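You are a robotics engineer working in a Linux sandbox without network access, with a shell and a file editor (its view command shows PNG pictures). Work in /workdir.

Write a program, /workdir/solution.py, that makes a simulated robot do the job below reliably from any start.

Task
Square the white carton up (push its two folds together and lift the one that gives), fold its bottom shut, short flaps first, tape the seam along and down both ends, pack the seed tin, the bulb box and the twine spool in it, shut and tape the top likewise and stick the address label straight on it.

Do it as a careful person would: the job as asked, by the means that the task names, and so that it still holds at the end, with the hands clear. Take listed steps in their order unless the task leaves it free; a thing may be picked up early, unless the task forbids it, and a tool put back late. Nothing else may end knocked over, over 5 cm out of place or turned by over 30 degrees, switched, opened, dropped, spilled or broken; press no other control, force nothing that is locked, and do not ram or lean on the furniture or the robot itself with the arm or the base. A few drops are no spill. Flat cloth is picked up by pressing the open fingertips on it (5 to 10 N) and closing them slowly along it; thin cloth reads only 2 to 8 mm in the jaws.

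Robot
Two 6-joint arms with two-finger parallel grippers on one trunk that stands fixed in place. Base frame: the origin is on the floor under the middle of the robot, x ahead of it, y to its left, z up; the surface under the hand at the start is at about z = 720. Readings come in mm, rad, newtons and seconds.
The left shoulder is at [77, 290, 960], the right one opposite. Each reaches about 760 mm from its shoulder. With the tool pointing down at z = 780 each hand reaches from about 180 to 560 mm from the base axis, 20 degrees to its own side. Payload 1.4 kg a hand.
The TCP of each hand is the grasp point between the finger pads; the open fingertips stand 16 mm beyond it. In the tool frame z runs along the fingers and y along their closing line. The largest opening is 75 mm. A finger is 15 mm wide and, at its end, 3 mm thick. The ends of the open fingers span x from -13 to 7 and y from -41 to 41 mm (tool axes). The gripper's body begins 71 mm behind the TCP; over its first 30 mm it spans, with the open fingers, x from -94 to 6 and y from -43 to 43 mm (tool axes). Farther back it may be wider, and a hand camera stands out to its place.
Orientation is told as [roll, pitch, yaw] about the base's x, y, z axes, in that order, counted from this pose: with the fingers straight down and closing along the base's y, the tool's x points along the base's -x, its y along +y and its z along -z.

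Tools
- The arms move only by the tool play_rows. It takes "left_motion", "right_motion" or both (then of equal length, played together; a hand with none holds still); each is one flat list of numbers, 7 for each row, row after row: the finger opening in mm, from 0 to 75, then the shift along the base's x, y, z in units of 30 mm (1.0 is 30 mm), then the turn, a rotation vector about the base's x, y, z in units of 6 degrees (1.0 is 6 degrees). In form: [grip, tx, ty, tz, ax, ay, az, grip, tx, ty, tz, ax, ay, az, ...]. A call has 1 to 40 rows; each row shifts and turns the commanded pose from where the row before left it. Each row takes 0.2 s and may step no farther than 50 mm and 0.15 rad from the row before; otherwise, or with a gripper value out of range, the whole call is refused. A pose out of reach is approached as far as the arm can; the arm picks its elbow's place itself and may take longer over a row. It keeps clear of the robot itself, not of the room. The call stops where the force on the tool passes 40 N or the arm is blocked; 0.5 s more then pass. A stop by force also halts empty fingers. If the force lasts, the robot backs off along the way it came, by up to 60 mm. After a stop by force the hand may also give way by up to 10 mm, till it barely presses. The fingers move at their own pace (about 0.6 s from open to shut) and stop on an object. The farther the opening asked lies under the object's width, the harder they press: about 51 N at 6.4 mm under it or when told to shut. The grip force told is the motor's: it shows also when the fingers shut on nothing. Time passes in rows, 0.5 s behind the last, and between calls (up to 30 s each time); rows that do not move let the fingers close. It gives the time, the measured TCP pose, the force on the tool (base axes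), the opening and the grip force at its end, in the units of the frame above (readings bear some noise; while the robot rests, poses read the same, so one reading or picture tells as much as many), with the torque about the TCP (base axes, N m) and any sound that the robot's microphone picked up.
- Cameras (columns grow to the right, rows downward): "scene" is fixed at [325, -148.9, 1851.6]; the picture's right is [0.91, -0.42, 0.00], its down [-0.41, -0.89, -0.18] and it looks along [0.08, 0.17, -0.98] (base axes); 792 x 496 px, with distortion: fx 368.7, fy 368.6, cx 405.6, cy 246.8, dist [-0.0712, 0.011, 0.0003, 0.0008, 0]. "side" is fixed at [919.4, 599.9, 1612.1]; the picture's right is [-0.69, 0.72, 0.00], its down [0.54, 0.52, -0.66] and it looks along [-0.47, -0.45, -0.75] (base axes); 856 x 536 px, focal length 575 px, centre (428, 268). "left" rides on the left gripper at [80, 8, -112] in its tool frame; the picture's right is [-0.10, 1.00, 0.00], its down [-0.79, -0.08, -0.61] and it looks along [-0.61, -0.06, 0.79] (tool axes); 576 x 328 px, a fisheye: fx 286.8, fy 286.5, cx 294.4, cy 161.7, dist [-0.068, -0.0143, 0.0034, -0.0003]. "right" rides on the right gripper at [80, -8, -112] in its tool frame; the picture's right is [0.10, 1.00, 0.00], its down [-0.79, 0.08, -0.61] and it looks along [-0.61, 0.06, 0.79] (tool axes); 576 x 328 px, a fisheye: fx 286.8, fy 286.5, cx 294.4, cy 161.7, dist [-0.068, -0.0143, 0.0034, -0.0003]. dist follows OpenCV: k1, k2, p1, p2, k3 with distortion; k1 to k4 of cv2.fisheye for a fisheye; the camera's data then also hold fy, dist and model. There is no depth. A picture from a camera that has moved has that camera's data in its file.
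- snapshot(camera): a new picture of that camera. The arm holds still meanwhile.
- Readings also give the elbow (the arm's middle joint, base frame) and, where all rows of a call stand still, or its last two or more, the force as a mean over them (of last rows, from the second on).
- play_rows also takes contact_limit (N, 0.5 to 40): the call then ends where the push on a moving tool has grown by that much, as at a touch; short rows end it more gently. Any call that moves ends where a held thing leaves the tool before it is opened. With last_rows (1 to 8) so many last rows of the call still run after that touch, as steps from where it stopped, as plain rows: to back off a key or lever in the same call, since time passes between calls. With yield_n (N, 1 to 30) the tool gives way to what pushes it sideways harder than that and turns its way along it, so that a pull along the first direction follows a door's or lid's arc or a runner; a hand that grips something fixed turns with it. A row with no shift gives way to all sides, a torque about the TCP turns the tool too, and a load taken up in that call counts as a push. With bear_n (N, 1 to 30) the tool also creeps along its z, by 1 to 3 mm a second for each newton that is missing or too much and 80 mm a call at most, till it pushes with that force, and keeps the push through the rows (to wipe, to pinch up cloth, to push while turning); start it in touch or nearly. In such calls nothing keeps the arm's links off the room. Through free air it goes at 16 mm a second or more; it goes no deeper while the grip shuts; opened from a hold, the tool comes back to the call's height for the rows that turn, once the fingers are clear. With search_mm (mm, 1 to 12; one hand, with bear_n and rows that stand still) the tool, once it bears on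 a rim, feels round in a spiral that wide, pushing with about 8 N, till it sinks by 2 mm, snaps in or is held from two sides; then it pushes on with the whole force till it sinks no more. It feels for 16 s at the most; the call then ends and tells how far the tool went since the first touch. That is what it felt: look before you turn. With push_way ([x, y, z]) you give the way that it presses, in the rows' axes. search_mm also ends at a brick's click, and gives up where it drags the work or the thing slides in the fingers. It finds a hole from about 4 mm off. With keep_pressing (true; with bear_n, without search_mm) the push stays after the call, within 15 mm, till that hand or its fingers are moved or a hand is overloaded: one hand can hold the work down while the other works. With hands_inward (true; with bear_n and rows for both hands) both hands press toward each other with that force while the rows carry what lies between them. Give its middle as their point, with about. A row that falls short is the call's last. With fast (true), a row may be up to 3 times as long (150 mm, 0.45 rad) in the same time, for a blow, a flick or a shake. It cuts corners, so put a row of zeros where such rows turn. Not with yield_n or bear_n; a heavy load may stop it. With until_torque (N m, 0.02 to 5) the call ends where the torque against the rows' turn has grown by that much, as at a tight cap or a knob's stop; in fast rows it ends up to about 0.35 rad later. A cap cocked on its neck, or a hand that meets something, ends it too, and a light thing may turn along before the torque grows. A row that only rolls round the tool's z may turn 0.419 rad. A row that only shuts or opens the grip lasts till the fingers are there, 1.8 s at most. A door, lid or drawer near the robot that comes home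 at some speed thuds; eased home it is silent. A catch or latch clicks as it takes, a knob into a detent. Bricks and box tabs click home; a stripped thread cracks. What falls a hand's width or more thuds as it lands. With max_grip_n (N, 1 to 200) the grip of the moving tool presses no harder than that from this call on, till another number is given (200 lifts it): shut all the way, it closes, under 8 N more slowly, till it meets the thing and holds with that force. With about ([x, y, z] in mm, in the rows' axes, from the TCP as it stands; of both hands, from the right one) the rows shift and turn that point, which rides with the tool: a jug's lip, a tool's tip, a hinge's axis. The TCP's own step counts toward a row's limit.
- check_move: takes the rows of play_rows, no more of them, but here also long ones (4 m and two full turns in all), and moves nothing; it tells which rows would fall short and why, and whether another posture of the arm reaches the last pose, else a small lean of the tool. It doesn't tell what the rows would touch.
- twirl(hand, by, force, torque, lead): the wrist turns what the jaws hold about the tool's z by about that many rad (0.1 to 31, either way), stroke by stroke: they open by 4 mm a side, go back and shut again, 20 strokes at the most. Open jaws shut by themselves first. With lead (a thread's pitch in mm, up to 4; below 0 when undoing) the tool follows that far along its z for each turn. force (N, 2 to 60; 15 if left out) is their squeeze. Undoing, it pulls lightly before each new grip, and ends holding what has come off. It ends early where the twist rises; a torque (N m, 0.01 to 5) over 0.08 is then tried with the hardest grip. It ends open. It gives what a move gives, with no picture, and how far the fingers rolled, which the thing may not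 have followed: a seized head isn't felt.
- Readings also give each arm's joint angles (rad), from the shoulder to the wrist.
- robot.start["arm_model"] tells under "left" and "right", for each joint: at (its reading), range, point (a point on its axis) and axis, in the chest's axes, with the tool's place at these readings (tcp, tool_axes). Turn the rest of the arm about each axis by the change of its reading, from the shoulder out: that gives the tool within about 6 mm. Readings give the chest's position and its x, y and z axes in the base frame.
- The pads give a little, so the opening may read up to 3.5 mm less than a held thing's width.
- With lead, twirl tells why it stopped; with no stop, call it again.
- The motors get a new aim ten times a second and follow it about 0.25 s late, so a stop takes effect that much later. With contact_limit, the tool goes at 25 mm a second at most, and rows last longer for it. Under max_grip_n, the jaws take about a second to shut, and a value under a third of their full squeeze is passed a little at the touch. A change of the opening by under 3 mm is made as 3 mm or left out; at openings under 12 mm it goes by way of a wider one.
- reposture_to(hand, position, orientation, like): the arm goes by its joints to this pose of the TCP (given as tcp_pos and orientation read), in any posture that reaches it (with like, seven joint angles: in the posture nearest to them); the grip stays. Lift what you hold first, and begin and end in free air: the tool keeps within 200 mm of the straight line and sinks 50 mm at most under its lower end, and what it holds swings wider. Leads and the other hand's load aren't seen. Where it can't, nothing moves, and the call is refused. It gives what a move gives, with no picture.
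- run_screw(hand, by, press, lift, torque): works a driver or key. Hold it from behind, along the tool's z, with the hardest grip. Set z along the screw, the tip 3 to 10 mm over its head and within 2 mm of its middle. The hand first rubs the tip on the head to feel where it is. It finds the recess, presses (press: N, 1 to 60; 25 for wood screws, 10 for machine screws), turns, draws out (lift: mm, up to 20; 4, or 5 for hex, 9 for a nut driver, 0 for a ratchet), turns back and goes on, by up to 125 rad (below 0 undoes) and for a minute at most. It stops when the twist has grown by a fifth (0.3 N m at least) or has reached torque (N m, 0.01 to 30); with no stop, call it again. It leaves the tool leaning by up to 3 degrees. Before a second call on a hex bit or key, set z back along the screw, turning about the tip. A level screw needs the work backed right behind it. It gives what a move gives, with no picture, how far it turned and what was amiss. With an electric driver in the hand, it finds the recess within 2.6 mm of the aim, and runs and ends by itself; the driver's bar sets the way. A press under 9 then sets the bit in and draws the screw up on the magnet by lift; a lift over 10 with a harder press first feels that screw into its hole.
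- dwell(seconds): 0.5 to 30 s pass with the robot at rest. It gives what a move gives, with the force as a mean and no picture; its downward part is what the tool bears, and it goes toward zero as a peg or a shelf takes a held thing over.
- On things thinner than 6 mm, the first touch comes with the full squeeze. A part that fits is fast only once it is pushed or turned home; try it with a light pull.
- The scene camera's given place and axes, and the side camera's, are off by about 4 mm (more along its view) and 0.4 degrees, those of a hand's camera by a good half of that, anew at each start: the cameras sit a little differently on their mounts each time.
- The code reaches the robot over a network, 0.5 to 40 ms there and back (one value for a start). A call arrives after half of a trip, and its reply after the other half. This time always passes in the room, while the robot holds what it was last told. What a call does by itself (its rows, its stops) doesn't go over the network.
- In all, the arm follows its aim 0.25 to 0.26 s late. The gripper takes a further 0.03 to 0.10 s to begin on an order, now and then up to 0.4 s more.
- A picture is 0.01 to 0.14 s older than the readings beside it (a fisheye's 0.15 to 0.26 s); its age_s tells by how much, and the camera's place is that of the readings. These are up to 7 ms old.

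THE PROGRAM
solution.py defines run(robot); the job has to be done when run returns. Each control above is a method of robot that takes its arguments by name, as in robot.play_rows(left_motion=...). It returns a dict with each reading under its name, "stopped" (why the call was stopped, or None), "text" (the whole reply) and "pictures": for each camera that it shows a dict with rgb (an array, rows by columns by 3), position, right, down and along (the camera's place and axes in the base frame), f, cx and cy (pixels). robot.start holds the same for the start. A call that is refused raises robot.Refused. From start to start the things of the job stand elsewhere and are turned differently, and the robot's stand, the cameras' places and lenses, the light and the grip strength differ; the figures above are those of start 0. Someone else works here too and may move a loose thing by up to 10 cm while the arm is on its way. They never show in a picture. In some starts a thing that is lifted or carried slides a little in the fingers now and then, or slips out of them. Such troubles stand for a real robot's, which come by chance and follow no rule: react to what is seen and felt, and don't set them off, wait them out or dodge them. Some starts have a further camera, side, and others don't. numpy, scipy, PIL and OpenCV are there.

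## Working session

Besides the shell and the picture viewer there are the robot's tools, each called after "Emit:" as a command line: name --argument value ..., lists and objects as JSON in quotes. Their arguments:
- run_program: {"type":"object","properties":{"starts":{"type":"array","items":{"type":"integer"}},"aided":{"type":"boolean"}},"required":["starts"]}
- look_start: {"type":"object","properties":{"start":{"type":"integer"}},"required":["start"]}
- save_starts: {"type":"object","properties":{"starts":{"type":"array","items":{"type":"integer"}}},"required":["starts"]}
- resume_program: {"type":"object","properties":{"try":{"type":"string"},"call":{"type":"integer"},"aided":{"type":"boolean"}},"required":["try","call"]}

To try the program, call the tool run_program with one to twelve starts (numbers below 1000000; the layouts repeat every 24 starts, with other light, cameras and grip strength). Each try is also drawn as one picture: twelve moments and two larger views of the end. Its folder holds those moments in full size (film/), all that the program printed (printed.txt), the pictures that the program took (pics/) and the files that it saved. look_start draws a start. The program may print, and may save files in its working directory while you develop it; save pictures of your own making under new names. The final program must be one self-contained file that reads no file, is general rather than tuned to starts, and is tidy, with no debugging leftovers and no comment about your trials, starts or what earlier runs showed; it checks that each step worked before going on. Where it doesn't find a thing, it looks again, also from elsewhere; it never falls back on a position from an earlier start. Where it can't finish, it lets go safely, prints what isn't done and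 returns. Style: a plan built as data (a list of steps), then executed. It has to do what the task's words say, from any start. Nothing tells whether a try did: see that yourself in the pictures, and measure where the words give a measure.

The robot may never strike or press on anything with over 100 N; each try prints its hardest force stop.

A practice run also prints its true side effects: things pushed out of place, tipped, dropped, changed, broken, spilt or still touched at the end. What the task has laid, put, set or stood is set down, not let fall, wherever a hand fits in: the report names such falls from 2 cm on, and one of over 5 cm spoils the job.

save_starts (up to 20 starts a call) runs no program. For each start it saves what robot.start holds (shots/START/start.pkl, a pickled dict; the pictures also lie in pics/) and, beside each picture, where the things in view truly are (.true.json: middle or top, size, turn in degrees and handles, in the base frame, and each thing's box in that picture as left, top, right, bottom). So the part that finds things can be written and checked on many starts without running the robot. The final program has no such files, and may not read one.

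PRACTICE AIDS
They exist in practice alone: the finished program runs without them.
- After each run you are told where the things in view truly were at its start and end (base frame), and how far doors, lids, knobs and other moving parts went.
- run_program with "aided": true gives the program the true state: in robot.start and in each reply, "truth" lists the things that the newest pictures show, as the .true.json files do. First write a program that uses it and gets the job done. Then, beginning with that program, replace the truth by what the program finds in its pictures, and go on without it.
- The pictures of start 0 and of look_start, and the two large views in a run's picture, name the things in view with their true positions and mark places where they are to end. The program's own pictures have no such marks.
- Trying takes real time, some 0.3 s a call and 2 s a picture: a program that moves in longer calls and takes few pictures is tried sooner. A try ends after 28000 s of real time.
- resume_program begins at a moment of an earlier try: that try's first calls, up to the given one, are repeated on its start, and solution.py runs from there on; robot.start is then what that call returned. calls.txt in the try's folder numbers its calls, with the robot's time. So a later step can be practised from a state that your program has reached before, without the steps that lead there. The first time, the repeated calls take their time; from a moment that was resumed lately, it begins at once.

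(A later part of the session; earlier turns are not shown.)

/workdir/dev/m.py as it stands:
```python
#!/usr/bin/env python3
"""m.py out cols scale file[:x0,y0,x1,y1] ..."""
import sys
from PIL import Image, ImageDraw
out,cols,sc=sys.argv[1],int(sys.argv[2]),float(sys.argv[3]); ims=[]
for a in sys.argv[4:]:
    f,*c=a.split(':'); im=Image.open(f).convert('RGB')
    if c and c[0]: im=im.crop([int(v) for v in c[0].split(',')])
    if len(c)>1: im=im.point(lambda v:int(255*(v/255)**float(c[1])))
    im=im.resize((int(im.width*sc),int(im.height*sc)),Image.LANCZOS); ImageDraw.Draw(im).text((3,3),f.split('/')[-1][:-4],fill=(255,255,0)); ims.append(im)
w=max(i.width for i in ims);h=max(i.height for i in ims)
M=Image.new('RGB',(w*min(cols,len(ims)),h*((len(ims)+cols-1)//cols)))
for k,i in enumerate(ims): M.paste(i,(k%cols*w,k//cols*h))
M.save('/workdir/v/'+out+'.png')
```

```bash
cd /workdir; cat dev/src/00_head.py dev/src/10_camera.py dev/src/15_shapes.py dev/src/20_arm.py
```

```text
"""Set up a flat carton, pack it, tape it shut and label it, with two soft-jointed arms.

Lengths are in mm and angles in degrees (joint angles in rad). A pose is a 4 x 4 matrix.
"""
import time
from collections import namedtuple

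import cv2
import numpy as np
from scipy import ndimage
from scipy.optimize import least_squares
from scipy.spatial.distance import cdist
from scipy.spatial.transform import Rotation

TABLE = 720.0
X, Y, Z = np.eye(3)
inverse = np.linalg.inv
norm = np.linalg.norm


class Failed(Exception):
    """A step did not work."""


# ---------------------------------------------------------------- geometry

def unit(vector):
    vector = np.asarray(vector, float)
    return vector / (norm(vector, axis=-1, keepdims=True) + 1e-12)


def wrap(angle, period=360.0):
    return (angle + period / 2) % period - period / 2


def sin(angle):
    return np.sin(np.radians(angle))


def cos(angle):
    return np.cos(np.radians(angle))


def bearing(vector):
    return np.degrees(np.arctan2(vector[1], vector[0]))


def shift(x=0.0, y=0.0, z=0.0):
    pose = np.eye(4)
    pose[:3, 3] = x, y, z
    return pose


def rx(angle):
    c, s = cos(angle), sin(angle)
    return np.array([[1, 0, 0, 0], [0, c, -s, 0], [0, s, c, 0], [0, 0, 0, 1.0]])


def ry(angle):
    c, s = cos(angle), sin(angle)
    return np.array([[c, 0, s, 0], [0, 1, 0, 0], [-s, 0, c, 0], [0, 0, 0, 1.0]])


def rz(angle):
    c, s = cos(angle), sin(angle)
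    return np.array([[c, -s, 0, 0], [s, c, 0, 0], [0, 0, 1, 0], [0, 0, 0, 1.0]])


def twist(six):
    """The pose made of a shift and a rotation vector."""
    pose = shift(*six[:3])
    pose[:3, :3] = cv2.Rodrigues(np.radians(np.asarray(six[3:], float)))[0]
    return pose


def nudged(pose, six):
    """The pose shifted, and turned about its own origin, in the base's axes."""
    result = shift(*(pose[:3, 3] + six[:3]))
    result[:3, :3] = twist(six)[:3, :3] @ pose[:3, :3]
    return result


def difference(start, end):
    """The six numbers that nudge one pose onto the other."""
    turn = Rotation.from_matrix(end[:3, :3] @ start[:3, :3].T).as_rotvec(degrees=True)
    return np.r_[end[:3, 3] - start[:3, 3], turn]


def carry(pose, points):
    return np.asarray(points, float) @ pose[:3, :3].T + pose[:3, 3]


def on_table(x, y, yaw):
    return shift(x, y, TABLE) @ rz(yaw)
# ---------------------------------------------------------------- pictures

class Picture:
    """An image together with its camera's lens and pose."""

    def __init__(self, data, pose=None):
        self.rgb = np.asarray(data["rgb"], np.uint8)
        self.grey = cv2.GaussianBlur(self.rgb.astype(np.float32).mean(2), (0, 0), 0.7)
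        self.focal = np.array([data["f"], data.get("fy", data["f"])])
        self.centre = np.array([data["cx"], data["cy"]])
        self.fisheye = data.get("model") == "fisheye"
        self.dist = np.r_[data.get("dist", []), np.zeros(5)]
        self.usable = np.ones(self.grey.shape, np.uint8)
        if pose is None:
            pose = np.eye(4)
            pose[:3] = np.stack([data[key] for key in ("right", "down", "along", "position")], 1)
        self.pose = pose

    def project(self, points, pose=None):
        x, y, z = np.moveaxis(carry(inverse(self.pose if pose is None else pose), points), -1, 0)
        k = self.dist
        if self.fisheye:
            radius = np.maximum(np.hypot(x, y), 1e-9)
            angle = np.minimum(np.arctan2(radius, z), 1.6)
            gain = angle * np.polyval([k[3], k[2], k[1], k[0], 1], angle ** 2) / radius
            u, v = x * gain, y * gain
        else:
            x, y = x / np.maximum(z, 1), y / np.maximum(z, 1)
            r2 = x * x + y * y
            gain = np.polyval([k[4], k[1], k[0], 1], r2)
            u = x * gain + 2 * k[2] * x * y + k[3] * (r2 + 2 * x * x)
            v = y * gain + 2 * k[3] * x * y + k[2] * (r2 + 2 * y * y)
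        return np.stack([u, v], -1) * self.focal + self.centre

    def colours(self, points):
        """The colours seen at a grid of points; black where the picture has none."""
        pixels = self.project(points).astype(np.float32)
        seen = cv2.remap(self.usable, pixels, None, cv2.INTER_NEAREST)
        return cv2.remap(self.rgb, pixels, None, cv2.INTER_LINEAR) * seen[..., None]

    def profiles(self, points, along, outward, reach, pose=None, image=None):
        """Brightness across edges, in quarter-pixel steps, with its pixels and normals."""
        middle = self.project(points, pose)
        tangent = unit(self.project(points + along, pose) - middle)
        normal = tangent[:, ::-1] * [1, -1]
        normal *= np.sign(((self.project(points + outward, pose) - middle) * normal).sum(1))[:, None]
        pixels = middle[:, None] + normal[:, None] * np.arange(-reach, reach + 0.01, 0.25)[:, None]
        image = self.grey if image is None else image
        values = np.mean([read_at(image, pixels + step * tangent[:, None]) for step in (-2.4, -0.8, 0.8, 2.4)], 0)
        return values, pixels, normal, read_at(self.usable, pixels, 0).min(1) > 0


def read_at(image, pixels, order=1):
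    return ndimage.map_coordinates(image, [pixels[..., 1], pixels[..., 0]], order=order)


def grid(pose, xs, ys):
    """Points in the pose's xy plane, as rows along x."""
    x, y = np.meshgrid(xs, ys)
    return carry(pose, np.stack([x, y, np.zeros_like(x)], -1))
# ---------------------------------------------------------------- shapes

Block = namedtuple("Block", "pose half")


def block(pose, xs, ys, zs):
    """The block that spans these ranges in the pose's frame."""
    spans = np.array([xs, ys, zs], float)
    return Block(pose @ shift(*spans.mean(1)), abs(spans[:, 1] - spans[:, 0]) / 2)


def beads(start, end, count):
    """Balls (x, y, z, radius) in a row."""
    return np.linspace(start, end, count)


def moved(pose, balls):
    return np.c_[carry(pose, balls[:, :3]), balls[:, 3]]


def gap(balls, blocks):
    """The least distance between balls and blocks."""
    least = 999.0
    for pose, half in blocks:
        beyond = abs((balls[:, :3] - pose[:3, 3]) @ pose[:3, :3]) - half
        least = min(least, (norm(beyond.clip(0), axis=1) + beyond.max(1).clip(None, 0) - balls[:, 3]).min())
    return least


def apart(balls, others):
    return (cdist(balls[:, :3], others[:, :3]) - balls[:, 3:] - others[:, 3]).min()


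def hand_shape(opening):
    """The hand as balls in the tool frame."""
    parts = [beads((-44, 0, -112, 33), (-44, 0, -166, 36), 3), beads((-10, 0, -121, 7), (70, 0, -121, 8), 6),
             beads((87, -8, -121, 14), (87, 8, -121, 14), 2)]
    parts += [beads((-80, y, z, 15), (-8, y, z, 15), 5) for y in (-30, 0, 30) for z in (-72, -90)]
    for s in (1, -1):
        for edge in ([(3, 14, 2), (3, 4, 3), (3, -8, 3), (1, -22, 5), (-3, -40, 9)],
                     [(-3, 14, 2), (-10, 6, 3), (-21, -9, 3), (-31, -27, 6), (-42, -45, 9), (-65, -58, 8)]):
            parts.append([(x, s * min(opening / 2 + r, 45 - r), z, r) for x, z, r in edge])
    return np.vstack(parts)


# The carton's frame: in its middle, x along its length, z toward the top. Its walls are numbered
# right (+x), front (+y), left, back; its flaps likewise, the four bottom ones first.
LENGTH, WIDTH, HEIGHT, FLAP = 210.0, 150.0, 101.0, 75.0


def carton_panels(pose, corner=90.0, flaps=np.zeros(8)):
    """The walls and flaps as blocks, each with its z outward; the corner angle shears the carton."""
    panels = []
    lean = WIDTH / 2 * np.array([-cos(corner), sin(corner), 0])
    for side, (middle, turn) in enumerate(((X * LENGTH / 2, 90 - corner), (lean, 90),
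                                           (-X * LENGTH / 2, 270 - corner), (-lean, 270))):
        half = np.array([LENGTH / 2, HEIGHT / 2, 1.5] if side % 2 else [WIDTH / 2, HEIGHT / 2 - 3.5, 1.5])
        panels.append(Block(pose @ shift(*middle) @ rz(turn + 90) @ rx(90), half))
    for index, angle in enumerate(flaps):
        wall, half = panels[index % 4]
        hinge = wall @ rz(180 * (index < 4)) @ shift(y=half[1]) @ rx(-angle)
        panels.append(Block(hinge @ shift(y=FLAP / 2 + 0.5), np.array([half[0] - 3, FLAP / 2, 1.5])))
    return panels
# ---------------------------------------------------------------- arms

JOINT_LOW = np.array([-2.583, -1.536, 0.035, -1.536, 0.035, -2.059])
JOINT_HIGH = np.array([3.019, 2.059, 3.054, 1.536, 3.107, 2.059])
UPPER_ARM, FOREARM, ELBOW_KINK = 264.0, np.hypot(245, 60), np.arctan2(60, 245)
FLANGE = shift(166.3, 0, -44) @ ry(90)
STIFFNESS = np.array([80.0, 80, 80, 10, 10, 10])          # of the motors, N m / rad
GIVE = np.radians([0.07, 0.07, 0.08, 0.55, 0.55, 0.55])   # behind the motors, rad / N m
BACKLASH = np.radians([0.15, 0, 0, 0, 0.1, 0.12])
FRICTION = np.radians([0.33, 1.35, 1.1, 1.35, 1.1, 0.75])  # how far each joint stays behind its command
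LEAD = np.array([0, 0, 0, 0.7, 0.4, 0.4])                 # rows by which the wrist trails the other joints
FINGERTIP = 16.0
PARKED = np.array([-1.0, -0.25, 1.95, 0.95, 1.57, 0.0])


def tool(tip, heading=0.0, tilt=0.0, roll=0.0):
    """The hand with its fingertips at a point, tilted from upright to point toward a heading."""
    return shift(*tip) @ rz(heading) @ ry(-tilt) @ rz(roll) @ ry(180) @ shift(z=-FINGERTIP)


# What an arm does in one leg: where to (a pose or joint angles), the finger opening, the push at the end.
Order = namedtuple("Order", "to grip push", defaults=(None, None, (0, 0, 0)))


class Arm:
    """One arm: its kinematics, its errors as calibrated, and what it was last told."""

    def __init__(self, name, side):
        self.name, self.side = name, side
        self.base = np.array([60, 300 * side, 960.0])
        self.mount = shift(79.55, 7.75 * side, -112) @ rz(5.6 * side) @ ry(-37.8) @ rz(90)
        self.errors = np.zeros(15)      # joint zeros, the base's place, the camera's mount
        self.friction = FRICTION
        self.droop = np.radians([0.0, 0.15, 0.25, 0.0, 0.0, 0.0])
        self.load = (0.0, np.zeros(3))  # weight in N and its place in the tool frame
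        self.point = Z * FINGERTIP      # where pushes act, in the tool frame
        self.push = np.zeros(3)
        self.grip = 75.0
        self.way = np.zeros(6)          # the direction in which each joint last moved
        self.aim = self.sent = self.joints = self.width = self.force = None

    def links(self, q):
        """The frames of the six joints and of the tool."""
        a, s = np.degrees(q), self.side
        frames = [shift(*self.base) @ rz(-s * a[0])]
        for step in (shift(20) @ ry(a[1]), shift(z=UPPER_ARM) @ ry(a[2] - 90), shift(245, 0, 60) @ ry(a[3]),
                     shift(74) @ rz(s * (a[4] - 90)), rx(-s * a[5]), FLANGE):
            frames.append(frames[-1] @ step)
        return frames

    def solve(self, pose):
        """Nominal joint angles for a pose, and their margin to the limits (negative: out of reach)."""
        wrist = carry(pose, [-44, 0, -166.3]) - self.base
        yaw = bearing(wrist)
        fingers = (rz(-yaw) @ pose)[:3, 2]
        pitch = np.radians(wrap(bearing([fingers[0], -fingers[2]]) - 60) + 60)
        swing = np.arcsin(np.clip(fingers[1], -1, 1))
        out, up = norm(wrist[:2]) - 20 - 74 * np.cos(pitch), wrist[2] + 74 * np.sin(pitch)
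        bend = (out ** 2 + up ** 2 - UPPER_ARM ** 2 - FOREARM ** 2) / (2 * UPPER_ARM * FOREARM)
        elbow = np.arccos(np.clip(bend, -1, 0.995))
        shoulder = np.arctan2(out, up) - np.arctan2(FOREARM * np.sin(elbow), UPPER_ARM + FOREARM * np.cos(elbow))
        rest = (rz(yaw) @ ry(np.degrees(pitch)) @ rz(np.degrees(swing))).T @ pose @ ry(-90)
        q = np.array([-self.side * np.radians(yaw), shoulder, elbow + ELBOW_KINK,
                      pitch + np.pi / 2 - shoulder - elbow - ELBOW_KINK, np.pi / 2 + self.side * swing,
                      -self.side * np.arctan2(rest[2, 1], rest[1, 1])])
        return q, min((q - JOINT_LOW).min(), (JOINT_HIGH - q).min(), 2 * (0.98 - bend))

    def jacobian(self, frames, point):
        """How a point of the tool moves with each joint, in m / rad."""
        axes = np.array([-self.side * frames[0][:3, 2], frames[1][:3, 1], frames[2][:3, 1], frames[3][:3, 1],
                         self.side * frames[4][:3, 2], -self.side * frames[5][:3, 0]])
        return np.cross(axes, point - np.array([frame[:3, 3] for frame in frames[:6]])) / 1000

    def load_torque(self, frames):
        return -self.load[0] * self.jacobian(frames, carry(frames[6], self.load[1]))[:, 2]

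    def sag(self, q):
        """How far gravity bends each joint beyond its motor's reading."""
        frames = self.links(q)
        torque = self.load_torque(frames)
        for weight, link, place in ((12, 2, (0, 0, 0)), (6, 3, (0, 0, 0)), (5, 4, (0, 0, 0)), (7, 6, (-40, 0, -105))):
            torque[:link] -= weight * self.jacobian(frames, carry(frames[link], place))[:link, 2]
        return torque * GIVE

    def true_pose(self, bent, errors=None):
        errors = self.errors if errors is None else errors
        return shift(*errors[6:9]) @ self.links(bent + np.radians(errors[:6]))[6]

    def camera_pose(self, bent, errors=None):
        errors = self.errors if errors is None else errors
        return self.true_pose(bent, errors) @ nudged(self.mount, errors[9:15])

    def joints_for(self, pose):
        """The motor angles that truly bring the tool to a pose, and their margin."""
        q, margin = self.solve(shift(*-self.errors[6:9]) @ pose)
        q = q - np.radians(self.errors[:6]) - self.sag(q)
        return q, min(margin + 0.1, (q - JOINT_LOW).min(), (JOINT_HIGH - q).min(), q[2] - ELBOW_KINK - 0.2)

    def shape(self, q, opening):
        """The forearm, the wrist and the hand as balls."""
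        frames = [shift(*self.errors[6:9]) @ frame for frame in self.links(q + np.radians(self.errors[:6]))]
        return np.vstack([moved(frames[2], beads((0, 0, 0, 50), (0, 0, 0, 50), 1)),
                          moved(frames[2], beads((40, 0, 55, 38), (245, 0, 60, 38), 6)),
                          moved(frames[4], beads((0, 0, 0, 35), (0, 0, 60, 33), 2)),
                          moved(self.true_pose(q + self.sag(q)), hand_shape(opening))])

    @property
    def bent(self):
        return self.joints + self.sag(self.joints) - BACKLASH * self.way

    @property
    def pose(self):
        """Where the tool is."""
        return self.true_pose(self.bent)

    @property
    def goal(self):
        """Where the tool was last sent."""
        return self.true_pose(self.aim + self.sag(self.aim))

    @property
    def tip(self):
        return carry(self.pose, self.point)

    @property
    def lag(self):
        """How far the fingertips are held back from their goal."""
        return carry(self.goal, self.point) - self.tip

    def leg(self, start, target, count):
        """Joint angles along a straight leg to a pose, or to other joint angles."""
        parts = np.arange(1, count + 1) / count
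        if target.ndim == 1:
            return [start + (target - start) * part for part in parts]
        origin = self.true_pose(start + self.sag(start))
        whole = difference(origin, target)
        path = [self.joints_for(nudged(origin, whole * part)) for part in parts]
        if min(margin for _, margin in path) < -0.12:
            raise Failed(f"the {self.name} hand cannot reach {target[:3, 3].round()}")
        return [q for q, _ in path]

    def command(self, q, way, push):
        """The pose to ask for so that the joints, against friction and load, come to q and give a push."""
        frames = self.links(q)
        torque = self.jacobian(frames, carry(frames[6], self.point)) @ push - self.load_torque(frames)
        q = q + self.friction * way - self.droop + torque / STIFFNESS
        return self.links(np.clip(q, JOINT_LOW + 0.01, JOINT_HIGH - 0.01))[6]

    def follow(self, order, count):
        """Commands for one leg; the first only takes up the friction."""
        path = np.array([self.aim] + self.leg(self.aim, self.aim if order.to is None else order.to, count))
        pushes = np.linspace(self.push, self.push if order.to is None else order.push, count + 1)
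        steps = np.diff(path, axis=0)
        commands = []
        for q, came, goes, push in zip(path, [steps[0], *steps], [0, *steps[1:], 0], pushes):
            self.way = np.clip(self.way + came / np.radians(0.15), -1, 1)
            commands.append(self.command(q + LEAD * goes, self.way, push))
        self.aim, self.push = path[-1], pushes[-1]
        self.grip = self.grip if order.grip is None else float(order.grip)
        return commands

    def learn(self):
        """Correct the friction figures by what the joints lack of their aim, and set out for the rest."""
        lack = np.clip(self.aim - self.joints, -0.015, 0.015)
        lack *= abs(lack) > 0.0015
        self.friction = np.clip(self.friction + lack * self.way / 2, 0.4 * FRICTION, 1.6 * FRICTION)
        self.droop = np.clip(self.droop - lack * abs(self.way) / 2, -0.012, 0.015)
        self.way = np.where(lack, np.sign(lack), self.way)

    def duration(self, order, speed):
        """The rows that a leg needs."""
        rows = 0 if order.grip is None else abs(order.grip - self.grip) / 25
        if order.to is not None:
            whole = difference(self.goal, order.to if order.to.ndim == 2 else self.true_pose(order.to))
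            rows = max(rows, max(norm(whole[:3]), 3 * norm(whole[3:])) / (0.2 * speed))
        return int(np.ceil(rows))


class Rig:
    """Both arms and the cameras."""

    def __init__(self, robot):
        self.robot = robot
        self.left, self.right = self.arms = Arm("left", 1), Arm("right", -1)
        self.read(robot.start)
        for arm in self.arms:
            arm.aim, arm.sent = arm.joints, arm.links(arm.joints)[6]

    def read(self, reply):
        for arm in self.arms:
            arm.joints = np.delete(reply[arm.name + "_joint angles"], 2)
            arm.width = reply[arm.name + "_width"]
            arm.force = np.array(reply[arm.name + "_ft_force"])
        return reply["stopped"] or ("out of reach" if "out of reach" in reply["text"] else None)

    def wait(self, seconds=0.5):
        self.read(self.robot.dwell(seconds=seconds))

    def anchor(self, arm, q):
        """Send the arm to joint angles by an absolute order, so that its command is known."""
        pose = arm.links(q)[6]
        angles = Rotation.from_matrix((pose @ ry(180))[:3, :3]).as_euler("xyz")
        self.read(self.robot.reposture_to(hand=arm.name, position=pose[:3, 3].tolist(), orientation=angles.tolist(),
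                                          like=np.insert(q, 2, 0).tolist()))
        arm.aim, arm.sent, arm.way, arm.push = q, pose, np.zeros(6), np.zeros(3)

    def move(self, *legs, speed=150.0, **options):
        """Play legs one after another.

        A leg maps arms to an Order or just its target, and may set its own "speed" in mm/s or least "rows".
        """
        moving = [arm for arm in self.arms if any(arm in leg for leg in legs)]
        rows = [row for leg in legs for row in self.rows(moving, leg, leg.get("speed", speed))]
        for first in range(0, len(rows), 40):
            motions = {arm.name + "_motion": [float(v) for row in rows[first:first + 40] for v in row[i]]
                       for i, arm in enumerate(moving)}
            stopped = self.read(self.robot.play_rows(**motions, **options))
            if stopped:
                for arm in moving:
                    self.anchor(arm, arm.joints)
                raise Failed(f"a move was stopped ({stopped})")

    @staticmethod
    def rows(moving, leg, speed):
        """The rows of one leg, with the arms' aims brought up to date."""
        orders = [leg.get(arm, Order()) for arm in moving]
        orders = [order if isinstance(order, Order) else Order(order) for order in orders]
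        count = max(leg.get("rows", 1), *(arm.duration(order, speed) for arm, order in zip(moving, orders)))
        rows = []
        for index, poses in enumerate(zip(*(arm.follow(order, count) for arm, order in zip(moving, orders)))):
            steps = np.array([difference(arm.sent, pose) for arm, pose in zip(moving, poses)])
            size = max(norm(steps[:, :3], axis=1).max() / 49, norm(steps[:, 3:], axis=1).max() / 8.5)
            if index or size > 0.15:
                parts = int(size) + 1
                rows += [[np.r_[arm.grip, step[:3] / 30, step[3:] / 6]
                          for arm, step in zip(moving, steps / parts)]] * parts
                for arm, pose in zip(moving, poses):
                    arm.sent = pose
        return rows

    def settle(self, *arms, within=1.2):
        """Bring hands that hang in free air closer to their goals."""
        for _ in range(4):
            off = [arm for arm in arms if norm(arm.lag) > within]
            if off:
                self.wait()
                for arm in off:
                    arm.learn()
                self.move({arm: Order() for arm in off})

    def scene(self):
        return Picture(self.robot.snapshot(camera="scene")["pictures"]["scene"])

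    def glance(self, *arms):
        """Pictures from hand cameras, once the arms have come to rest."""
        self.wait()
        return [Picture(self.robot.snapshot(camera=arm.name)["pictures"][arm.name], arm.camera_pose(arm.bent))
                for arm in arms]
```

```bash
cd /workdir; cat dev/src/30_flat.py dev/src/50_job.py dev/harness.py dev/build.py dev/l.sh
```

```text
# ---------------------------------------------------------------- the flat carton, and calibration on it
# Its frame: x from the fold that stays on the table to the fold that gives, y toward the top flaps.

def flat_features():
    """Points on the flat carton's outline and dark lines: place, outward normal, is it a line."""
    lines = [((-180, -42), (-180, 42), -X, 0), ((180.3, -45), (180.3, 45), X, 0), ((-31, -40), (-31, 40), X, 1)]
    for s in (1, -1):
        lines += [((-172, s * 122.6), (-38, s * 122.6), s * Y, 0), ((-24, s * 126.7), (172, s * 126.7), s * Y, 0),
                  ((-176.9, s * 54), (-176.9, s * 118), -X, 0), ((177, s * 56), (177, s * 122), X, 0),
                  ((-31.1, s * 56), (-31.1, s * 118), X, 1),
                  ((-170, s * 46.8), (-40, s * 46.8), Y, 1), ((-20, s * 50.7), (170, s * 50.7), Y, 1)]
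    rows = []
    for start, end, normal, dark in lines:
        for x, y in np.linspace(start, end, int(norm(np.subtract(end, start)) / 7)):
            rows.append([x, y, np.interp(x, [-180, -30], [7, 12.3]), *normal, dark])
    rows = np.array(rows)
    return rows[:, :3], rows[:, 3:6], rows[:, 6] > 0


FLAT_POINTS, FLAT_NORMALS, FLAT_LINES = flat_features()
FLAT_SLOTS = FLAT_LINES & (abs(FLAT_POINTS[:, 1]) > 55)


def match_flat(picture, camera, flat, reach):
    """Where the flat carton's features show, within some pixels of where they are expected."""
    points, outward = carry(flat, FLAT_POINTS), FLAT_NORMALS @ flat[:3, :3].T
    values, pixels, normals, usable = picture.profiles(points, np.cross(outward, Z), outward, reach + 3, camera)
    strength = np.where(FLAT_LINES[:, None], (values[:, 24:] + values[:, :-24]) / 2 - values[:, 12:-12],
                        values[:, 10:-14] - values[:, 14:-10])
    best = strength.argmax(1)
    found = usable & (strength.max(1) > 2.5) & (best > 0) & (best < strength.shape[1] - 1)
    if reach > 6 or not picture.fisheye:
        found &= ~FLAT_LINES | FLAT_SLOTS
    else:   # a cut edge that faces the camera shows its thickness
        found &= FLAT_LINES | (((camera[:3, 3] - points) * outward).sum(1) < 0) | (FLAT_NORMALS[:, 1] != 0)
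    return FLAT_POINTS[found], pixels[np.arange(len(best)), best + 12][found], normals[found]


def fit_flat(picture, poses, start, reaches):
    """Fit numbers from which poses() makes the camera's and the flat carton's pose."""
    for reach in reaches:
        points, pixels, normals = match_flat(picture, *poses(start), reach)

        def misfit(x):
            camera, flat = poses(x)
            return np.r_[((picture.project(carry(flat, points), camera) - pixels) * normals).sum(1),
                         (x - start) * reach / 300]
        fit = least_squares(misfit, start, loss="cauchy", f_scale=reach / 6, max_nfev=15)
        start = fit.x
    return fit, int((abs(fit.fun[:-len(start)]) < 0.8).sum())


def find_flat(picture):
    """The flat carton's pose in a picture from above, or None."""
    xs, ys = np.arange(50, 900, 4.0), np.arange(-520, 520, 4.0)
    view = picture.colours(grid(shift(z=TABLE + 10), xs, ys)).min(2).astype(np.float32)
    view = cv2.GaussianBlur(np.log(view + 20), (0, 0), 0.8)
    slopes = [cv2.Sobel(view, -1, *order) / 8 for order in ((1, 0), (0, 1))]
    damping = np.hypot(*slopes) + 0.04
    layers = [slope / damping for slope in slopes] + [np.clip(4 * (cv2.medianBlur(view, 5) - view), 0, 0.5)]
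    best = (-np.inf,)
    for yaw in range(-180, 180, 2):
        cells = np.round(carry(rz(yaw), FLAT_POINTS)[:, :2] / 4).astype(int) + 56
        weights = np.c_[-carry(rz(yaw), FLAT_NORMALS)[:, :2] * ~FLAT_LINES[:, None], 3 * FLAT_SLOTS]
        score = 0
        for layer, weight in zip(layers, weights.T):
            kernel = np.zeros((113, 113), np.float32)
            np.add.at(kernel, (cells[:, 1], cells[:, 0]), weight)
            score = score + cv2.filter2D(layer, -1, kernel)
        row, column = np.unravel_index(score.argmax(), score.shape)
        best = max(best, (score.max(), xs[column], ys[row], yaw))
    fit, count = fit_flat(picture, lambda x: (picture.pose, on_table(*x)), np.array(best[1:]), (5, 3, 2))
    return on_table(*fit.x) if count > 90 else None


def locate_camera(picture, flat):
    """A hand camera's true pose from its view of the flat carton, and the weight of each direction; or None."""
    best = (0, None)
    for lean in [(0, 0)] + [(x, y) for x in (-4, 0, 4) for y in (-4, 0, 4) if x or y]:
        fit, count = fit_flat(picture, lambda x: (nudged(picture.pose, x), flat), np.array([0, 0, 0, *lean, 0.0]),
                              (28, 20, 12, 8, 5, 3, 2))
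        if count > best[0]:
            best = count, fit
        if count > 150:
            break
    count, fit = best
    if count < 100:
        return None
    spread = inverse(fit.jac.T @ fit.jac) + np.diag([0.6, 0.6, 0.6, 0.15, 0.15, 0.15]) ** 2
    return nudged(picture.pose, fit.x), np.linalg.cholesky(inverse(spread)).T


def fingertip_pixels(arm, picture, backdrop):
    """Where the tips of the open fingers show against the brightest backdrop seen."""
    tips = []
    for tip in ([6, -39.3, 15], [6, 39.3, 15]):
        u, v = picture.project(tip, arm.mount).astype(int)
        patch = cv2.resize(backdrop[v - 25:v + 45, u - 30:u + 30], None, fx=4, fy=4, interpolation=cv2.INTER_CUBIC)
        labels, _ = ndimage.label(patch < np.percentile(patch, [4, 60]).mean())
        rows, columns = np.nonzero(labels == np.bincount(labels[labels > 0]).argmax())
        end = rows < rows.min() + 12
        tips.append((tip, np.array([u - 30, v - 25]) + (np.array([columns[end].mean(), rows.min()]) - 1.5) / 4))
    return tips


def calibrate(arm, views, flat):
    """Fit the arm's errors to its camera's views (picture, joint angles) of the flat carton."""
    backdrop = np.max([picture.grey for picture, _ in views], 0)
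    usable = ndimage.binary_erosion(backdrop > 0.55 * np.percentile(backdrop, 85), iterations=2).astype(np.uint8)
    lens = views[0][0]
    tips = fingertip_pixels(arm, lens, backdrop)
    usual = np.array([1, 1, 1, 3, 3, 3, 12, 12, 8, 2.5, 2.5, 2.5, 0.3, 0.3, 0.3])
    sights = []

    def misfit(errors):
        mount = nudged(arm.mount, errors[9:])
        return np.concatenate([errors / usual] + [(lens.project(tip, mount) - pixel) / 0.7 for tip, pixel in tips]
                              + [weight @ difference(seen, arm.camera_pose(bent, errors))
                                 for bent, seen, weight in sights])
    for picture, bent in views:
        picture.usable, picture.pose = usable, arm.camera_pose(bent)
        found = locate_camera(picture, flat)
        if found:
            sights.append((bent, *found))
            arm.errors = least_squares(misfit, arm.errors, loss="soft_l1", f_scale=2).x
    return len(sights) >= 5 and np.median(abs(misfit(arm.errors))) < 2
# ---------------------------------------------------------------- the job

# Views of the flat carton for calibration: inward heading, tilt, roll, the camera's distance.
VIEWS = ((95, 40, -5, 400), (65, 30, 35, 350), (5, 55, 125, 390), (-20, 55, 175, 300),
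         (-20, 30, 15, 360), (65, 10, -65, 370), (90, 50, -165, 400), (60, 55, -120, 380))


class Job(Rig):
    """The steps of the job, and what is known about the things on the table."""

    def __init__(self, robot):
        super().__init__(robot)
        self.flat = None

    def park(self, *arms):
        self.move({arm: PARKED for arm in arms or self.arms}, speed=240)

    def begin(self):
        for arm in self.arms:
            self.anchor(arm, PARKED)

    def see_flat(self):
        for _ in range(3):
            self.flat = find_flat(self.scene())
            if self.flat is not None:
                return
            self.park()
        raise Failed("the flat carton is not to be seen")

    def calibrate_arms(self):
        self.see_flat()
        for arm in self.arms:
            views = []
            for heading, tilt, roll, distance in VIEWS:
                pose = tool((0, 0, 0), -arm.side * heading, tilt, -arm.side * roll)
                eye = self.flat[:3, 3] + 10 * Z - pose[:3, :3] @ unit([-0.42, 0, 0.9]) * distance
                q, margin = arm.solve(shift(*(eye - (pose @ arm.mount)[:3, 3])) @ pose)
                if margin > 0.04:
                    self.move({arm: q}, speed=240)
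                    views.append((*self.glance(arm), arm.bent))
            self.park(arm)
            if not calibrate(arm, views, self.flat):
                raise Failed(f"the {arm.name} arm could not be calibrated")
# ================= dev harness
import pickle, os, sys, traceback, copy
np.set_printoptions(precision=1,suppress=True,linewidth=200)
LOG=open('log.txt','w')
def log(*a):
    print(f'[{SPY.n} {SPY.t:.0f}s]',*a,file=LOG,flush=True)
class Spy:
    def __init__(s,robot): s.r=robot; s.start=robot.start; s.Refused=robot.Refused; s.n=0; s.t=0; s.truth={}; s.calls=[]; s.k=0; s.W=np.eye(4)
    def __getattr__(s,name):
        def call(**k):
            s.n+=1
            try: r=getattr(s.r,name)(**k)
            except s.Refused as e: log('REFUSED',name,e); raise
            s.t=r.get('time_s',s.t)
            if name=='snapshot':
                s.fresh={t['name']:t for t in r.get('truth',[])}; s.truth.update(s.fresh)
            if r.get('stopped'): log('STOP',r['stopped'])
            if name!='snapshot':
                extra=[l for l in r['text'].split('\n') if not l.startswith(('left_','right_','time_s','chest','left joints','right joints','stops so far','stopped in'))]
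                if extra: log('TEXT',extra)
            s.calls.append((s.n,name,k,{a:b for a,b in r.items() if a not in('pictures','text')}))
            return r
        return call
SPY=None
def tr(job,*names,cams=('scene','side'),tag=''):
    """picture(s) + truth in the program's frame"""
    from PIL import Image
    T={}
    for c in cams:
        r=SPY.snapshot(camera=c); T.update(SPY.fresh); d=r['pictures'][c]; im=d['rgb']
        if c in('scene','side'):
            p=Picture(d); ctr=np.array(FOCUS,float); u,v=p.project(ctr); h=p.focal[0]*FOCUS_R/norm(p.pose[:3,3]-ctr)
            up=p.project(ctr+[30,0,0])-[u,v]; ang=bearing(up)+90 if c=='scene' else 0
            M=cv2.getRotationMatrix2D((float(u),float(v)),float(ang),200/h); M[:,2]+=[200-u,200-v]; im=cv2.warpAffine(im,M,(400,400),flags=cv2.INTER_CUBIC)
        else: im=im[::-1,::-1]
        os.makedirs('v',exist_ok=True); Image.fromarray(im).save(f'v/{SPY.k:03d}_{tag}_{c}.png')
    SPY.k+=1; out=[]
    for n,t in T.items():
        m=n.replace('white carton ','')
        if 'now' in t and 'angles' in names and abs(t['now'])>.5: out.append(''.join(w[0] for w in m.split()[:2])+f"={t['now']:g}")
    out.sort()
    for n,t in T.items():
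        m=n.replace('white carton ','')
        if m in names: out.append(f"| {m} {carry(SPY.W,t.get('centre',t.get('top')))} yaw {t.get('yaw')} tilt {t.get('tilt')} {t.get('foot_top_z','')}"+(f" h{carry(SPY.W,t['handles'][0])}" if 'handles' in t else ''))
    log(f'#{SPY.k-1}',tag,*out); return T
FOCUS=[460,0,800]; FOCUS_R=290
def st(job,tag=''):
    log(tag,*[f'{a.name[0]} tip{a.tip} lag{a.lag} w{a.width} F{a.force};' for a in job.arms if norm(a.aim-PARKED)>.01])
def gauge(job):
    T=SPY.start.get('truth')
    if T:
        t={t['name']:t for t in T}['white carton inside']; F=shift(*t['top'][:2],TABLE)@rz(t['yaw'])@shift(75,44.3); SPY.W=job.flat@inverse(F)
    log('errors',job.left.errors,job.right.errors,'flat',job.flat[:2,3],bearing(job.flat[:,0]))
def run(robot):
    global SPY
    SPY=Spy(robot); steps=list(STEPS); first=0
    if 'from' in OPT:
        d,k=OPT['from'].split(':'); first=int(k)
        state=pickle.load(open(f'/workdir/runs/{d}/state{first}.pkl','rb'))
        job=Job.__new__(Job); job.__dict__.update(state['job']); job.robot=SPY
        job.left,job.right=job.arms=Arm('left',1),Arm('right',-1)
        for a,s in zip(job.arms,state['arms']): a.__dict__.update({k:v for k,v in s.items() if k not in('friction','droop') or 'push' in s})
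        SPY.n,SPY.W,SPY.t=state['n'],state['W'],state['t']
    else: job=Job(SPY)
    try:
        for i,step in enumerate(steps+[None]):
            if i<first: continue
            pickle.dump(dict(job={k:v for k,v in job.__dict__.items() if k not in('robot','left','right','arms')},arms=[a.__dict__ for a in job.arms],n=SPY.n,W=SPY.W,t=SPY.t),open(f'state{i}.pkl','wb'))
            if step is None or str(i)==OPT.get('until'): log('== end',i); break
            log('== step',i,step[0]); step[1](job,*step[2:])
    except Exception:
        log("EXC",[l.strip()[:110] for l in traceback.format_exc().split(chr(10)) if l.strip() and l.strip()[0] not in "~^"][-5:]); print('EXC')
    pickle.dump(SPY.calls,open('calls.pkl','wb'))
#!/usr/bin/env python3
"""build.py final | build.py dev [exp.py] [from=RUN:STEP] [until=STEP]"""
import sys,glob
src='\n\n'.join(open(f).read() for f in sorted(glob.glob('/workdir/dev/src/*.py')))
open('/workdir/dev/sol.py','w').write(src)
if len(sys.argv)>1:
    if sys.argv[1]=='dev':
        opt=dict(a.split('=',1) for a in sys.argv[2:] if '=' in a)
        src+='\n\nOPT=%r\n'%opt+open('/workdir/dev/harness.py').read()
        for a in sys.argv[2:]:
            if '=' not in a: src+='\n'+open(a).read()
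    open('/workdir/solution.py','w').write(src)
compile(src,'solution.py','exec')
#!/bin/bash
# l.sh [glob for montage] [cols] : log of last run
rm -f /workdir/v/a.png; d=$(ls -d /workdir/runs/* | tail -1); echo $d; cut -c1-${W:-240} $d/log.txt | sed 's/  */ /g; s/\[ /[/g; s/ \]/]/g; s/ tilt None//'
[ -n "$1" ] && python3 /workdir/dev/m.py a ${2:-4} ${3:-1} $(eval ls $d/v/$1 2>/dev/null) 2>/dev/null
```

```bash
cd /workdir; cat dev/e5.py dev/e7.py dev/e8.py dev/lay.py dev/gunsearch.py dev/m.py dev/ov.py; cat shots/0/pics/000_scene.true.json | head -c 3500
```

```text
def drag(j):
  for N in (4,7):
    j.see_flat(); F=j.flat; G=on_table(520,40,-90); log('flat',F[:2,3],bearing(F[:,0]))
    if norm((G-F)[:2,3])<8: break
    spot={a:carry(inverse(F),F[:3,3]+[0,a.side*100,8]) for a in j.arms}
    way={a:unit(carry(G,spot[a])-carry(F,spot[a])) for a in j.arms}
    def hands(F,z,f=0,g=0): return {a:Order(tool(carry(F,spot[a])+z*Z,-a.side*28,20),0,-f*Z+g*way[a]) for a in j.arms}
    j.move({a:Order(a.joints_for(o.to)[0],0) for a,o in hands(F,120).items()},hands(F,15),{**hands(F,0,N),'speed':20}); st(j,'press')
    j.move({**hands(F,0,N,N*.5),'rows':2},hands(G,0,N,N*.5),speed=40); st(j,'dragged');tr(j,'inside',tag='drag',cams=('side',))
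    j.move(hands(G,0),hands(G,100)); j.park()
def hook(F,x,z,t,y=-40,w=70):
    # inner tip of the rear finger at (x,z); fingers lean toward -x
    return F@shift(x,y,z)@tool((0,0,0),180,t,-90)@shift(0,w/2,0)
def loosen(j):
    j.see_flat(); F=j.flat; L,R=j.arms; ex=F[:3,0]
    R.point=np.array([0,-35,16.])
    def rep(*a): log(*a,carry(inverse(F),L.tip),carry(inverse(F),R.tip),L.force,R.force)
    hl=lambda y,z: F@tool((-70,y,z),90,32,-90); hr=lambda x,z,t=17: hook(F,x,z,t)
    log(carry(inverse(F)@hr(195,0),[[0,-35,16],[0,35,16],[-94,0,-65]]))
    j.move({L:Order(L.joints_for(hl(-140,140))[0],0),R:Order(R.joints_for(hr(192,120))[0],70)},{L:hl(-140,30),R:hr(192,30)},{L:hl(-135,7.5),R:hr(192,8),'speed':50}); rep('down'); j.settle(L); rep('settled')
    j.move({L:hl(-118,7.5)},speed=15); rep('in')
    j.move({L:Order(hl(-118,4),push=-12*Z),R:Order(hr(190,1),push=-2*Z),'rows':4}); rep('pin'); tr(j,'inside',tag='pin',cams=('side',))
    d=-ex
    leg=lambda a,f:{R:Order(hr(28+150*cos(a),150*sin(a)-a*.1,np.interp(a,[0,30,90,140],[17,30,40,50])),push=f*d)}
    j.move({L:Order(hl(-118,4),push=-16*Z-2*d),R:Order(hr(176,1),push=6*d-1*Z),'rows':6}); rep('press')
    j.move(leg(7,5),leg(18,5),speed=25); rep('up'); tr(j,'angles','inside',cams=('side',))
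    j.move(*[leg(a,f) for a,f in ((32,4),(50,3))],speed=40); now=50
    for a,back in ((139,75),):
        j.move(*[leg(b,2) for b in np.linspace(now,a,5)[1:]],speed=70); T=tr(j,'angles',tag=f'a{a}',cams=('side',))
        j.move(*[leg(b,0) for b in np.linspace(a,back,5)[1:]],speed=70); now=back; rep('back'); tr(j,'angles',tag=f'back{back}',cams=('side',))
    j.move({R:shift(z=80)@R.goal}); tr(j,'angles',cams=('side',)); tr(j,'angles',cams=('side',))
    j.move({L:hl(-135,15)},{L:hl(-160,100)},speed=60); j.park();  tr(j,'angles','white carton',tag='free')


def grab(C,a,gap,p,yc=0,zc=0,f=0,beta=35):
    # C: frame of the carton's middle, x toward the right wall, y away from the robot, z up
    P=C@shift(-a.side*(105+gap),yc,zc)@rx(90-p)@tool((0,0,0),90-a.side*90,90-beta)
    return Order(P,72,f*a.side*C[:3,0])
def tip(j):
  for attempt in range(1):
    T=tr(j,'white carton','angles'); t=T['white carton']; L,R=j.arms; R.point=16*Z
    if t['tilt']>45: return
    C=SPY.W@shift(*t['centre'][:2],TABLE+76)@rz(t['yaw'])
    both=lambda C,gap,f=0,dx=0:{a:grab(C@shift(dx),a,gap,24,0,8,f) for a in j.arms}
    j.move({a:Order(a.joints_for(shift(z=160)@o.to)[0],72) for a,o in both(C,50,dx=16).items()})
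    j.move(both(C,40,dx=16),{**both(C,3,dx=16),'speed':40},{**both(C,0,14,dx=16),'rows':4}); st(j,'held'); C=C@shift(16)
    G=shift(450,0,TABLE+126)@rz(-90)@rx(-90)
    for u in (0,10,20,30,45,60,75,90):
        P=nudged(C,difference(C,G)*u/90); P[2,3]=TABLE+76*cos(u)+127*sin(u)+22
        j.move(both(P,0,14),speed=50); log(u,L.lag,R.lag); tr(j,'angles','white carton',tag='turn')
        if norm(L.tip-R.tip)<195: break
    else: P=shift(z=4)@G; j.move(both(P,0,14),speed=20)
    j.move({**both(P,0,0),'rows':3},both(P,45),speed=30); tr(j,'angles','white carton',tag='set',cams=('side',))
    j.move(both(shift(-20,0,30)@P,80)); j.park()
    tr(j,'white carton','angles',tag='end')
STEPS=[('begin',Job.begin),('cal',Job.calibrate_arms),('gauge',gauge),('drag',drag),('loosen',loosen),('tip',tip)]
def pinch(C,a,p,corner=90,out=0,up=-8,grip=None):
    # C: carton frame; hand on the bottom short flap, p = pitch relative to the tube's axis
    return Order(C@rx(90)@shift(-a.side*105)@ry(90-corner)@shift(0,-97,up)@tool((0,0,0),90,90-p)@shift(z=-out),grip)
def stand(j):
    T=tr(j,'white carton','angles'); t=T['white carton']; L,R=j.arms; R.point=16*Z; w=79
    B=SPY.W@shift(*t['centre'][:2],TABLE+1.5)@rz(t['yaw'])
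    C0=B@shift(75*cos(w),0,75*sin(w))@rx(-90); C=B@shift(0,0,75)@rx(-90)
    for a in j.arms:
        for out in (0,50):
            q,m=a.joints_for(pinch(C0,a,27,w,out).to); log(m,gap(a.shape(q,40),carton_panels(C0,w)))
    j.move({a:Order(a.joints_for(shift(0,a.side*60,130)@pinch(C0,a,40,w,70).to)[0],40) for a in j.arms},{a:pinch(C0,a,30,w,50) for a in j.arms},{**{a:pinch(C0,a,27,w) for a in j.arms},'speed':50})
    j.move({**{a:Order(None,0) for a in j.arms},'rows':6},max_grip_n=25); st(j,'held'); tr(j,'angles','white carton',tag='held',cams=('side',))
    G=shift(450,0,TABLE+126)@rz(-90)@rx(-179.9)
    def at(u,h=6):
        P=nudged(C,difference(C,G)*u/90); P[2,3]=TABLE+76*cos(u)+127*sin(u)+h; return P
    for a in j.arms: a.load=(0.85,np.array([0,0,100.]))
    for u in (0,15,30,48):
        j.move({a:pinch(at(u),a,27) for a in j.arms},speed=50); log(u,L.lag,R.lag); tr(j,'angles','white carton',tag='turn',cams=('side',))
    j.move({a:pinch(at(48,0),a,27) for a in j.arms},speed=30)
    for a in j.arms:
        j.move({a:Order(None,25),'rows':3},{a:pinch(at(48,0),a,-20)},speed=100); j.move({a:Order(None,0),'rows':6}); st(j)
    tr(j,'angles','white carton',tag='re',cams=('side',))
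    for u in (60,75,90):
        j.move({a:pinch(at(u),a,-20) for a in j.arms},speed=50); log(u,L.lag,R.lag); tr(j,'angles','white carton',tag='turn',cams=('side',))
    for a in j.arms: a.load=(0,np.array([0,0,100.]))
    j.move({a:pinch(at(90,0),a,-20) for a in j.arms},{**{a:Order(None,50) for a in j.arms},'rows':3},speed=30); j.move({a:shift(z=50)@pinch(at(90,0),a,-30).to for a in j.arms}); j.park(); tr(j,'angles','white carton',tag='free')
STEPS=[('x',None)]*5+[('stand',stand)]
def short(j):
    L,R=j.arms; D=shift(436.8,1.7,TABLE+176.5)@rz(1)
    at=lambda b,r=55:{a:Order(D@shift(0,a.side*(105-r*sin(b)+4*cos(b)),-3.5+r*cos(b)+4*sin(b))@tool((0,0,0),-90*a.side,np.interp(b,[0,90],[50,38])),0) for a in j.arms}
    j.move({a:Order(a.joints_for(shift(z=50)@o.to)[0],0) for a,o in at(-35).items()},at(-20))
    for b in (30,60,90,110,130):
        j.move(*[at(c) for c in np.linspace(-15,b,7)[1:]],speed=60); st(j); tr(j,'angles','white carton',tag=f'f{b}',cams=('side',))
        j.move(*[at(c) for c in np.linspace(b,-15,7)[1:]],speed=80); tr(j,'angles',tag=f'off',cams=('side',))
    j.wait(20); tr(j,'angles',tag=f'off',cams=('side',))
    j.move({a:shift(z=40)@a.goal for a in j.arms}); j.park(); tr(j,'angles','white carton',tag='free')
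STEPS=[('x',None)]*6+[('short',short)]
import sys,json,glob; sys.path.insert(0,'/workdir/dev')
from sol import *
def layout(s):
    T={}
    for f in sorted(glob.glob(f'/workdir/shots/{s}/pics/*.true.json')):
        for t in json.load(open(f))['things']: T[t['name']]=t
    P=lambda n:on_table(*T[n].get('centre',T[n].get('top'))[:2],T[n]['yaw']) if n in T else on_table(2000,0,0)
    d=dict(flat=P('white carton inside')@shift(75,44.3),tin=P('seed tin'),bulb=P('bulb box'),spool=P('twine spool'),gun=P('red tape gun'),label=P('address label'))
    d['feeder']=P('label feeder') if 'label feeder' in T else d['label']@shift(0,26)
    return d
if __name__=='__main__':
    S=.22; W,H=int(1400*S),int(720*S); ims=[]
    for s in range(24):
        L=layout(s); im=np.full((H,W,3),255,np.uint8)
        px=lambda p:np.int32(np.stack([(700-p[...,1])*S,(920-p[...,0])*S],-1)*16)
        for x in range(300,901,100): cv2.line(im,tuple(px(np.array([x,700.]))),tuple(px(np.array([x,-700.]))),(225,225,225),1,shift=4)
        for y in range(-600,601,200): cv2.line(im,tuple(px(np.array([0.,y]))),tuple(px(np.array([1000.,y]))),(225,225,225) if y else (150,150,150),1,shift=4)
        def box(P,x0,x1,y0,y1,c): cv2.polylines(im,[px(carry(P,[[x0,y0,0],[x1,y0,0],[x1,y1,0],[x0,y1,0]]))],True,c,1,cv2.LINE_AA,shift=4)
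        box(L['flat'],-180,180,-126,126,(0,0,0)); box(L['flat'],172,180,-50,50,(0,0,255)); box(L['tin'],-47,47,-28,28,(0,150,0)); box(L['bulb'],-52,52,-28,28,(150,0,150)); box(L['spool'],-22,22,-22,22,(0,130,200)); box(L['feeder'],-60,60,-59,59,(200,0,0)); box(L['label'],-38,38,-57,57,(200,150,0))
        box(L['gun'],-153,-20,-27,-6,(0,0,255)); box(L['gun'],-18,90,-46,62,(0,0,255)); box(L['gun'],90,153,-62,-20,(0,0,255))
        cv2.putText(im,str(s),(2,14),0,.5,(0,0,0)); im[-1]=im[:,-1]=0; ims.append(im)
    cv2.imwrite('/workdir/v/a.png',np.vstack([np.hstack(ims[i:i+4]) for i in range(0,24,4)]))
import sys; sys.path.insert(0,'/workdir/dev')
from sol import *
def grasp(phi,u=-80,flip=0): return shift(u-141,-16.7+50,0)@rz(180*flip)@ry(-phi)@ry(180)   # tool in roller frame (u,v,w)
def gun(c,psi,s,z,th): return shift(*c,0)@rz(psi)@shift(s,0,z)@ry(-th)@rz(180)@rx(90)
def ranges(a,c,psi,G,s,z):
    return [th for th in range(-30,135,5) if a.solve(gun(c,psi,s,z,th)@G)[1]>0.08]
def best(a,c,psi,G,s,z,lo,hi): return max(a.solve(gun(c,psi,s,z,th)@G)[1] for th in range(lo,hi+1,10))
if __name__=='__main__':
  for name,side in(('left',1),('right',-1)):
    a=Arm(name,side)
    for flip in (0,1):
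      out=[]
      for phi in ((0,15,30,45,60) if not flip else (-45,-30,-15,0,15)):
        G=grasp(phi,flip=flip)
        for psi in range(-180,180,15):
          for c in ((450,0),(450,60*side)):
            m=min(min(best(a,c,psi,G,-117,top-45,90,120),best(a,c,psi,G,-110,top+12,60,110),best(a,c,psi,G,0,top+12,30,100),best(a,c,psi,G,117,top,10,30),best(a,c,psi,G,117,top-45,10,30),best(a,c,psi,G,117,top-45,55,55)) for top in (824,899))
            out.append((round(float(m),2),phi,psi,c))
      print(name,flip,sorted(out,reverse=True)[:16])
#!/usr/bin/env python3
"""m.py out cols scale file[:x0,y0,x1,y1] ..."""
import sys
from PIL import Image, ImageDraw
out,cols,sc=sys.argv[1],int(sys.argv[2]),float(sys.argv[3]); ims=[]
for a in sys.argv[4:]:
    f,*c=a.split(':'); im=Image.open(f).convert('RGB')
    if c and c[0]: im=im.crop([int(v) for v in c[0].split(',')])
    if len(c)>1: im=im.point(lambda v:int(255*(v/255)**float(c[1])))
    im=im.resize((int(im.width*sc),int(im.height*sc)),Image.LANCZOS); ImageDraw.Draw(im).text((3,3),f.split('/')[-1][:-4],fill=(255,255,0)); ims.append(im)
w=max(i.width for i in ims);h=max(i.height for i in ims)
M=Image.new('RGB',(w*min(cols,len(ims)),h*((len(ims)+cols-1)//cols)))
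for k,i in enumerate(ims): M.paste(i,(k%cols*w,k//cols*h))
M.save('/workdir/v/'+out+'.png')
import sys,pickle,json,glob; sys.path.insert(0,'/workdir/dev')
from sol import *
from PIL import Image
np.set_printoptions(precision=1,suppress=True,linewidth=200)
def load(f):
    d=json.load(open(f[:-4]+'.json')); d['rgb']=np.array(Image.open(f).convert('RGB')); return d
{"time_s": 0.0, "things": [{"name": "white carton", "centre": [476.0, 57.0, 722.0], "size": [210.0, 101.0, 4.0], "yaw": -87.0, "tilt": 0, "foot_top_z": [720.0, 723.0]}, {"name": "seed tin", "centre": [485.0, -249.0, 734.0], "size": [95.0, 56.0, 28.0], "yaw": 23.0, "tilt": 0, "foot_top_z": [720.0, 748.0], "box": [455, 305, 486, 338]}, {"name": "white carton inside", "top": [432.0, 54.0, 798.0], "size": [198.0, 138.0], "yaw": -87.0}, {"name": "bulb box", "centre": [499.0, -374.0, 740.0], "size": [105.0, 55.0, 40.0], "yaw": 75.0, "tilt": 0, "foot_top_z": [720.0, 760.0], "box": [478, 337, 507, 378]}, {"name": "twine spool", "centre": [468.0, 494.0, 740.0], "size": [52.0, 52.0, 40.0], "yaw": 86.0, "tilt": 0, "foot_top_z": [720.0, 760.0], "box": [356, 106, 372, 126]}, {"name": "address label", "centre": [682.0, -255.0, 795.0], "size": [76.0, 114.0, 0.0], "yaw": -96.0, "tilt": 0, "foot_top_z": [794.0, 796.0], "box": [511, 274, 557, 312]}, {"name": "white carton back bottom flap", "centre": [395.0, -98.0, 731.0], "handles": [[367.0, -133.0, 731.0]], "moves": "turns", "axis": [0.05, -1.0, 0.0], "pivot": [433.0, -96.0, 731.0], "now": 0.0, "shut_open": [90.0, 0.0], "box": [394, 252, 434, 312]}, {"name": "white carton back wall", "centre": [484.0, -93.0, 731.0], "moves": "turns", "axis": [-1.0, -0.05, 0.0], "pivot": [489.0, -198.0, 729.0], "now": 178.0, "shut_open": [90.0, 0.0], "box": [415, 237, 477, 297]}, {"name": "white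 carton left bottom flap", "centre": [390.0, 82.0, 728.0], "handles": [[361.0, 57.0, 729.0]], "moves": "turns", "axis": [0.05, -1.0, 0.03], "pivot": [428.0, 84.0, 728.0], "now": 0.0, "shut_open": [90.0, 0.0], "box": [373, 211, 416, 262]}, {"name": "white carton front bottom flap", "centre": [388.0, 52.0, 722.0], "handles": [[356.0, 85.0, 722.0]], "moves": "turns", "axis": [-0.05, 1.0, 0.0], "pivot": [426.0, 54.0, 722.0], "now": 0.0, "shut_open": [90.0, 0.0], "box": [373, 222, 415, 270]}, {"name": "white carton back top flap", "centre": [572.0, -89.0, 731.0], "handles": [[602.0, -87.0, 731.0]], "moves": "turns", "axis": [-0.05, 1.0, 0.0], "pivot": [534.0, -91.0, 731.0], "now": 0.0, "shut_open": [90.0, 0.0], "box": [445, 227, 498, 295]}, {"name": "white carton left wall", "centre": [475.0, 87.0, 728.0], "moves": "turns", "axis": [-1.0, -0.05, 0.0], "pivot": [479.0, 12.0, 729.0], "now": 2.0, "shut_open": [90.0, 0.0], "box": [394, 196, 442, 250]}, {"name": "white carton left top flap", "centre": [560.0, 91.0, 728.0], "handles": [[589.0, 92.0, 728.0]], "moves": "turns", "axis": [-0.05, 1.0, -0.03], "pivot": [522.0, 89.0, 728.0], "now": 0.0, "shut_open": [90.0, 0.0], "box": [420, 187, 463, 236]}, {"name": "white carton front top flap", "centre": [565.0, 61.0, 722.0], "handles": [[595.0, 62.0, 722.0]], "moves": "turns", "axis": [0.05, -1.0, 0.0], "pivot": [527.0, 59.0, 722.0], "now": 0.0, "shut_open": [90.0, 0.0], "box": [441, 187, 464, 237]}, {"name": "label feeder", "centre": [708.0, -258.0, 757.0], "size": [120.0, 118.0, 75.0], "yaw": -96.0, "tilt": 0, "foot_top_z": [720.0, 795.0], "box": [512, 264, 568, 315]}, {"name": "red tape gun", "centre": [597.0, 334.0, 749.0], "size": [307.0, 125.0, 58.0], "yaw": 7.0, "tilt": 0, "foot_top_z": [720.0, 778.0], "handles": [[507.0, 306.0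, 749.0]], "box": [386, 113, 470, 165]}]}
```

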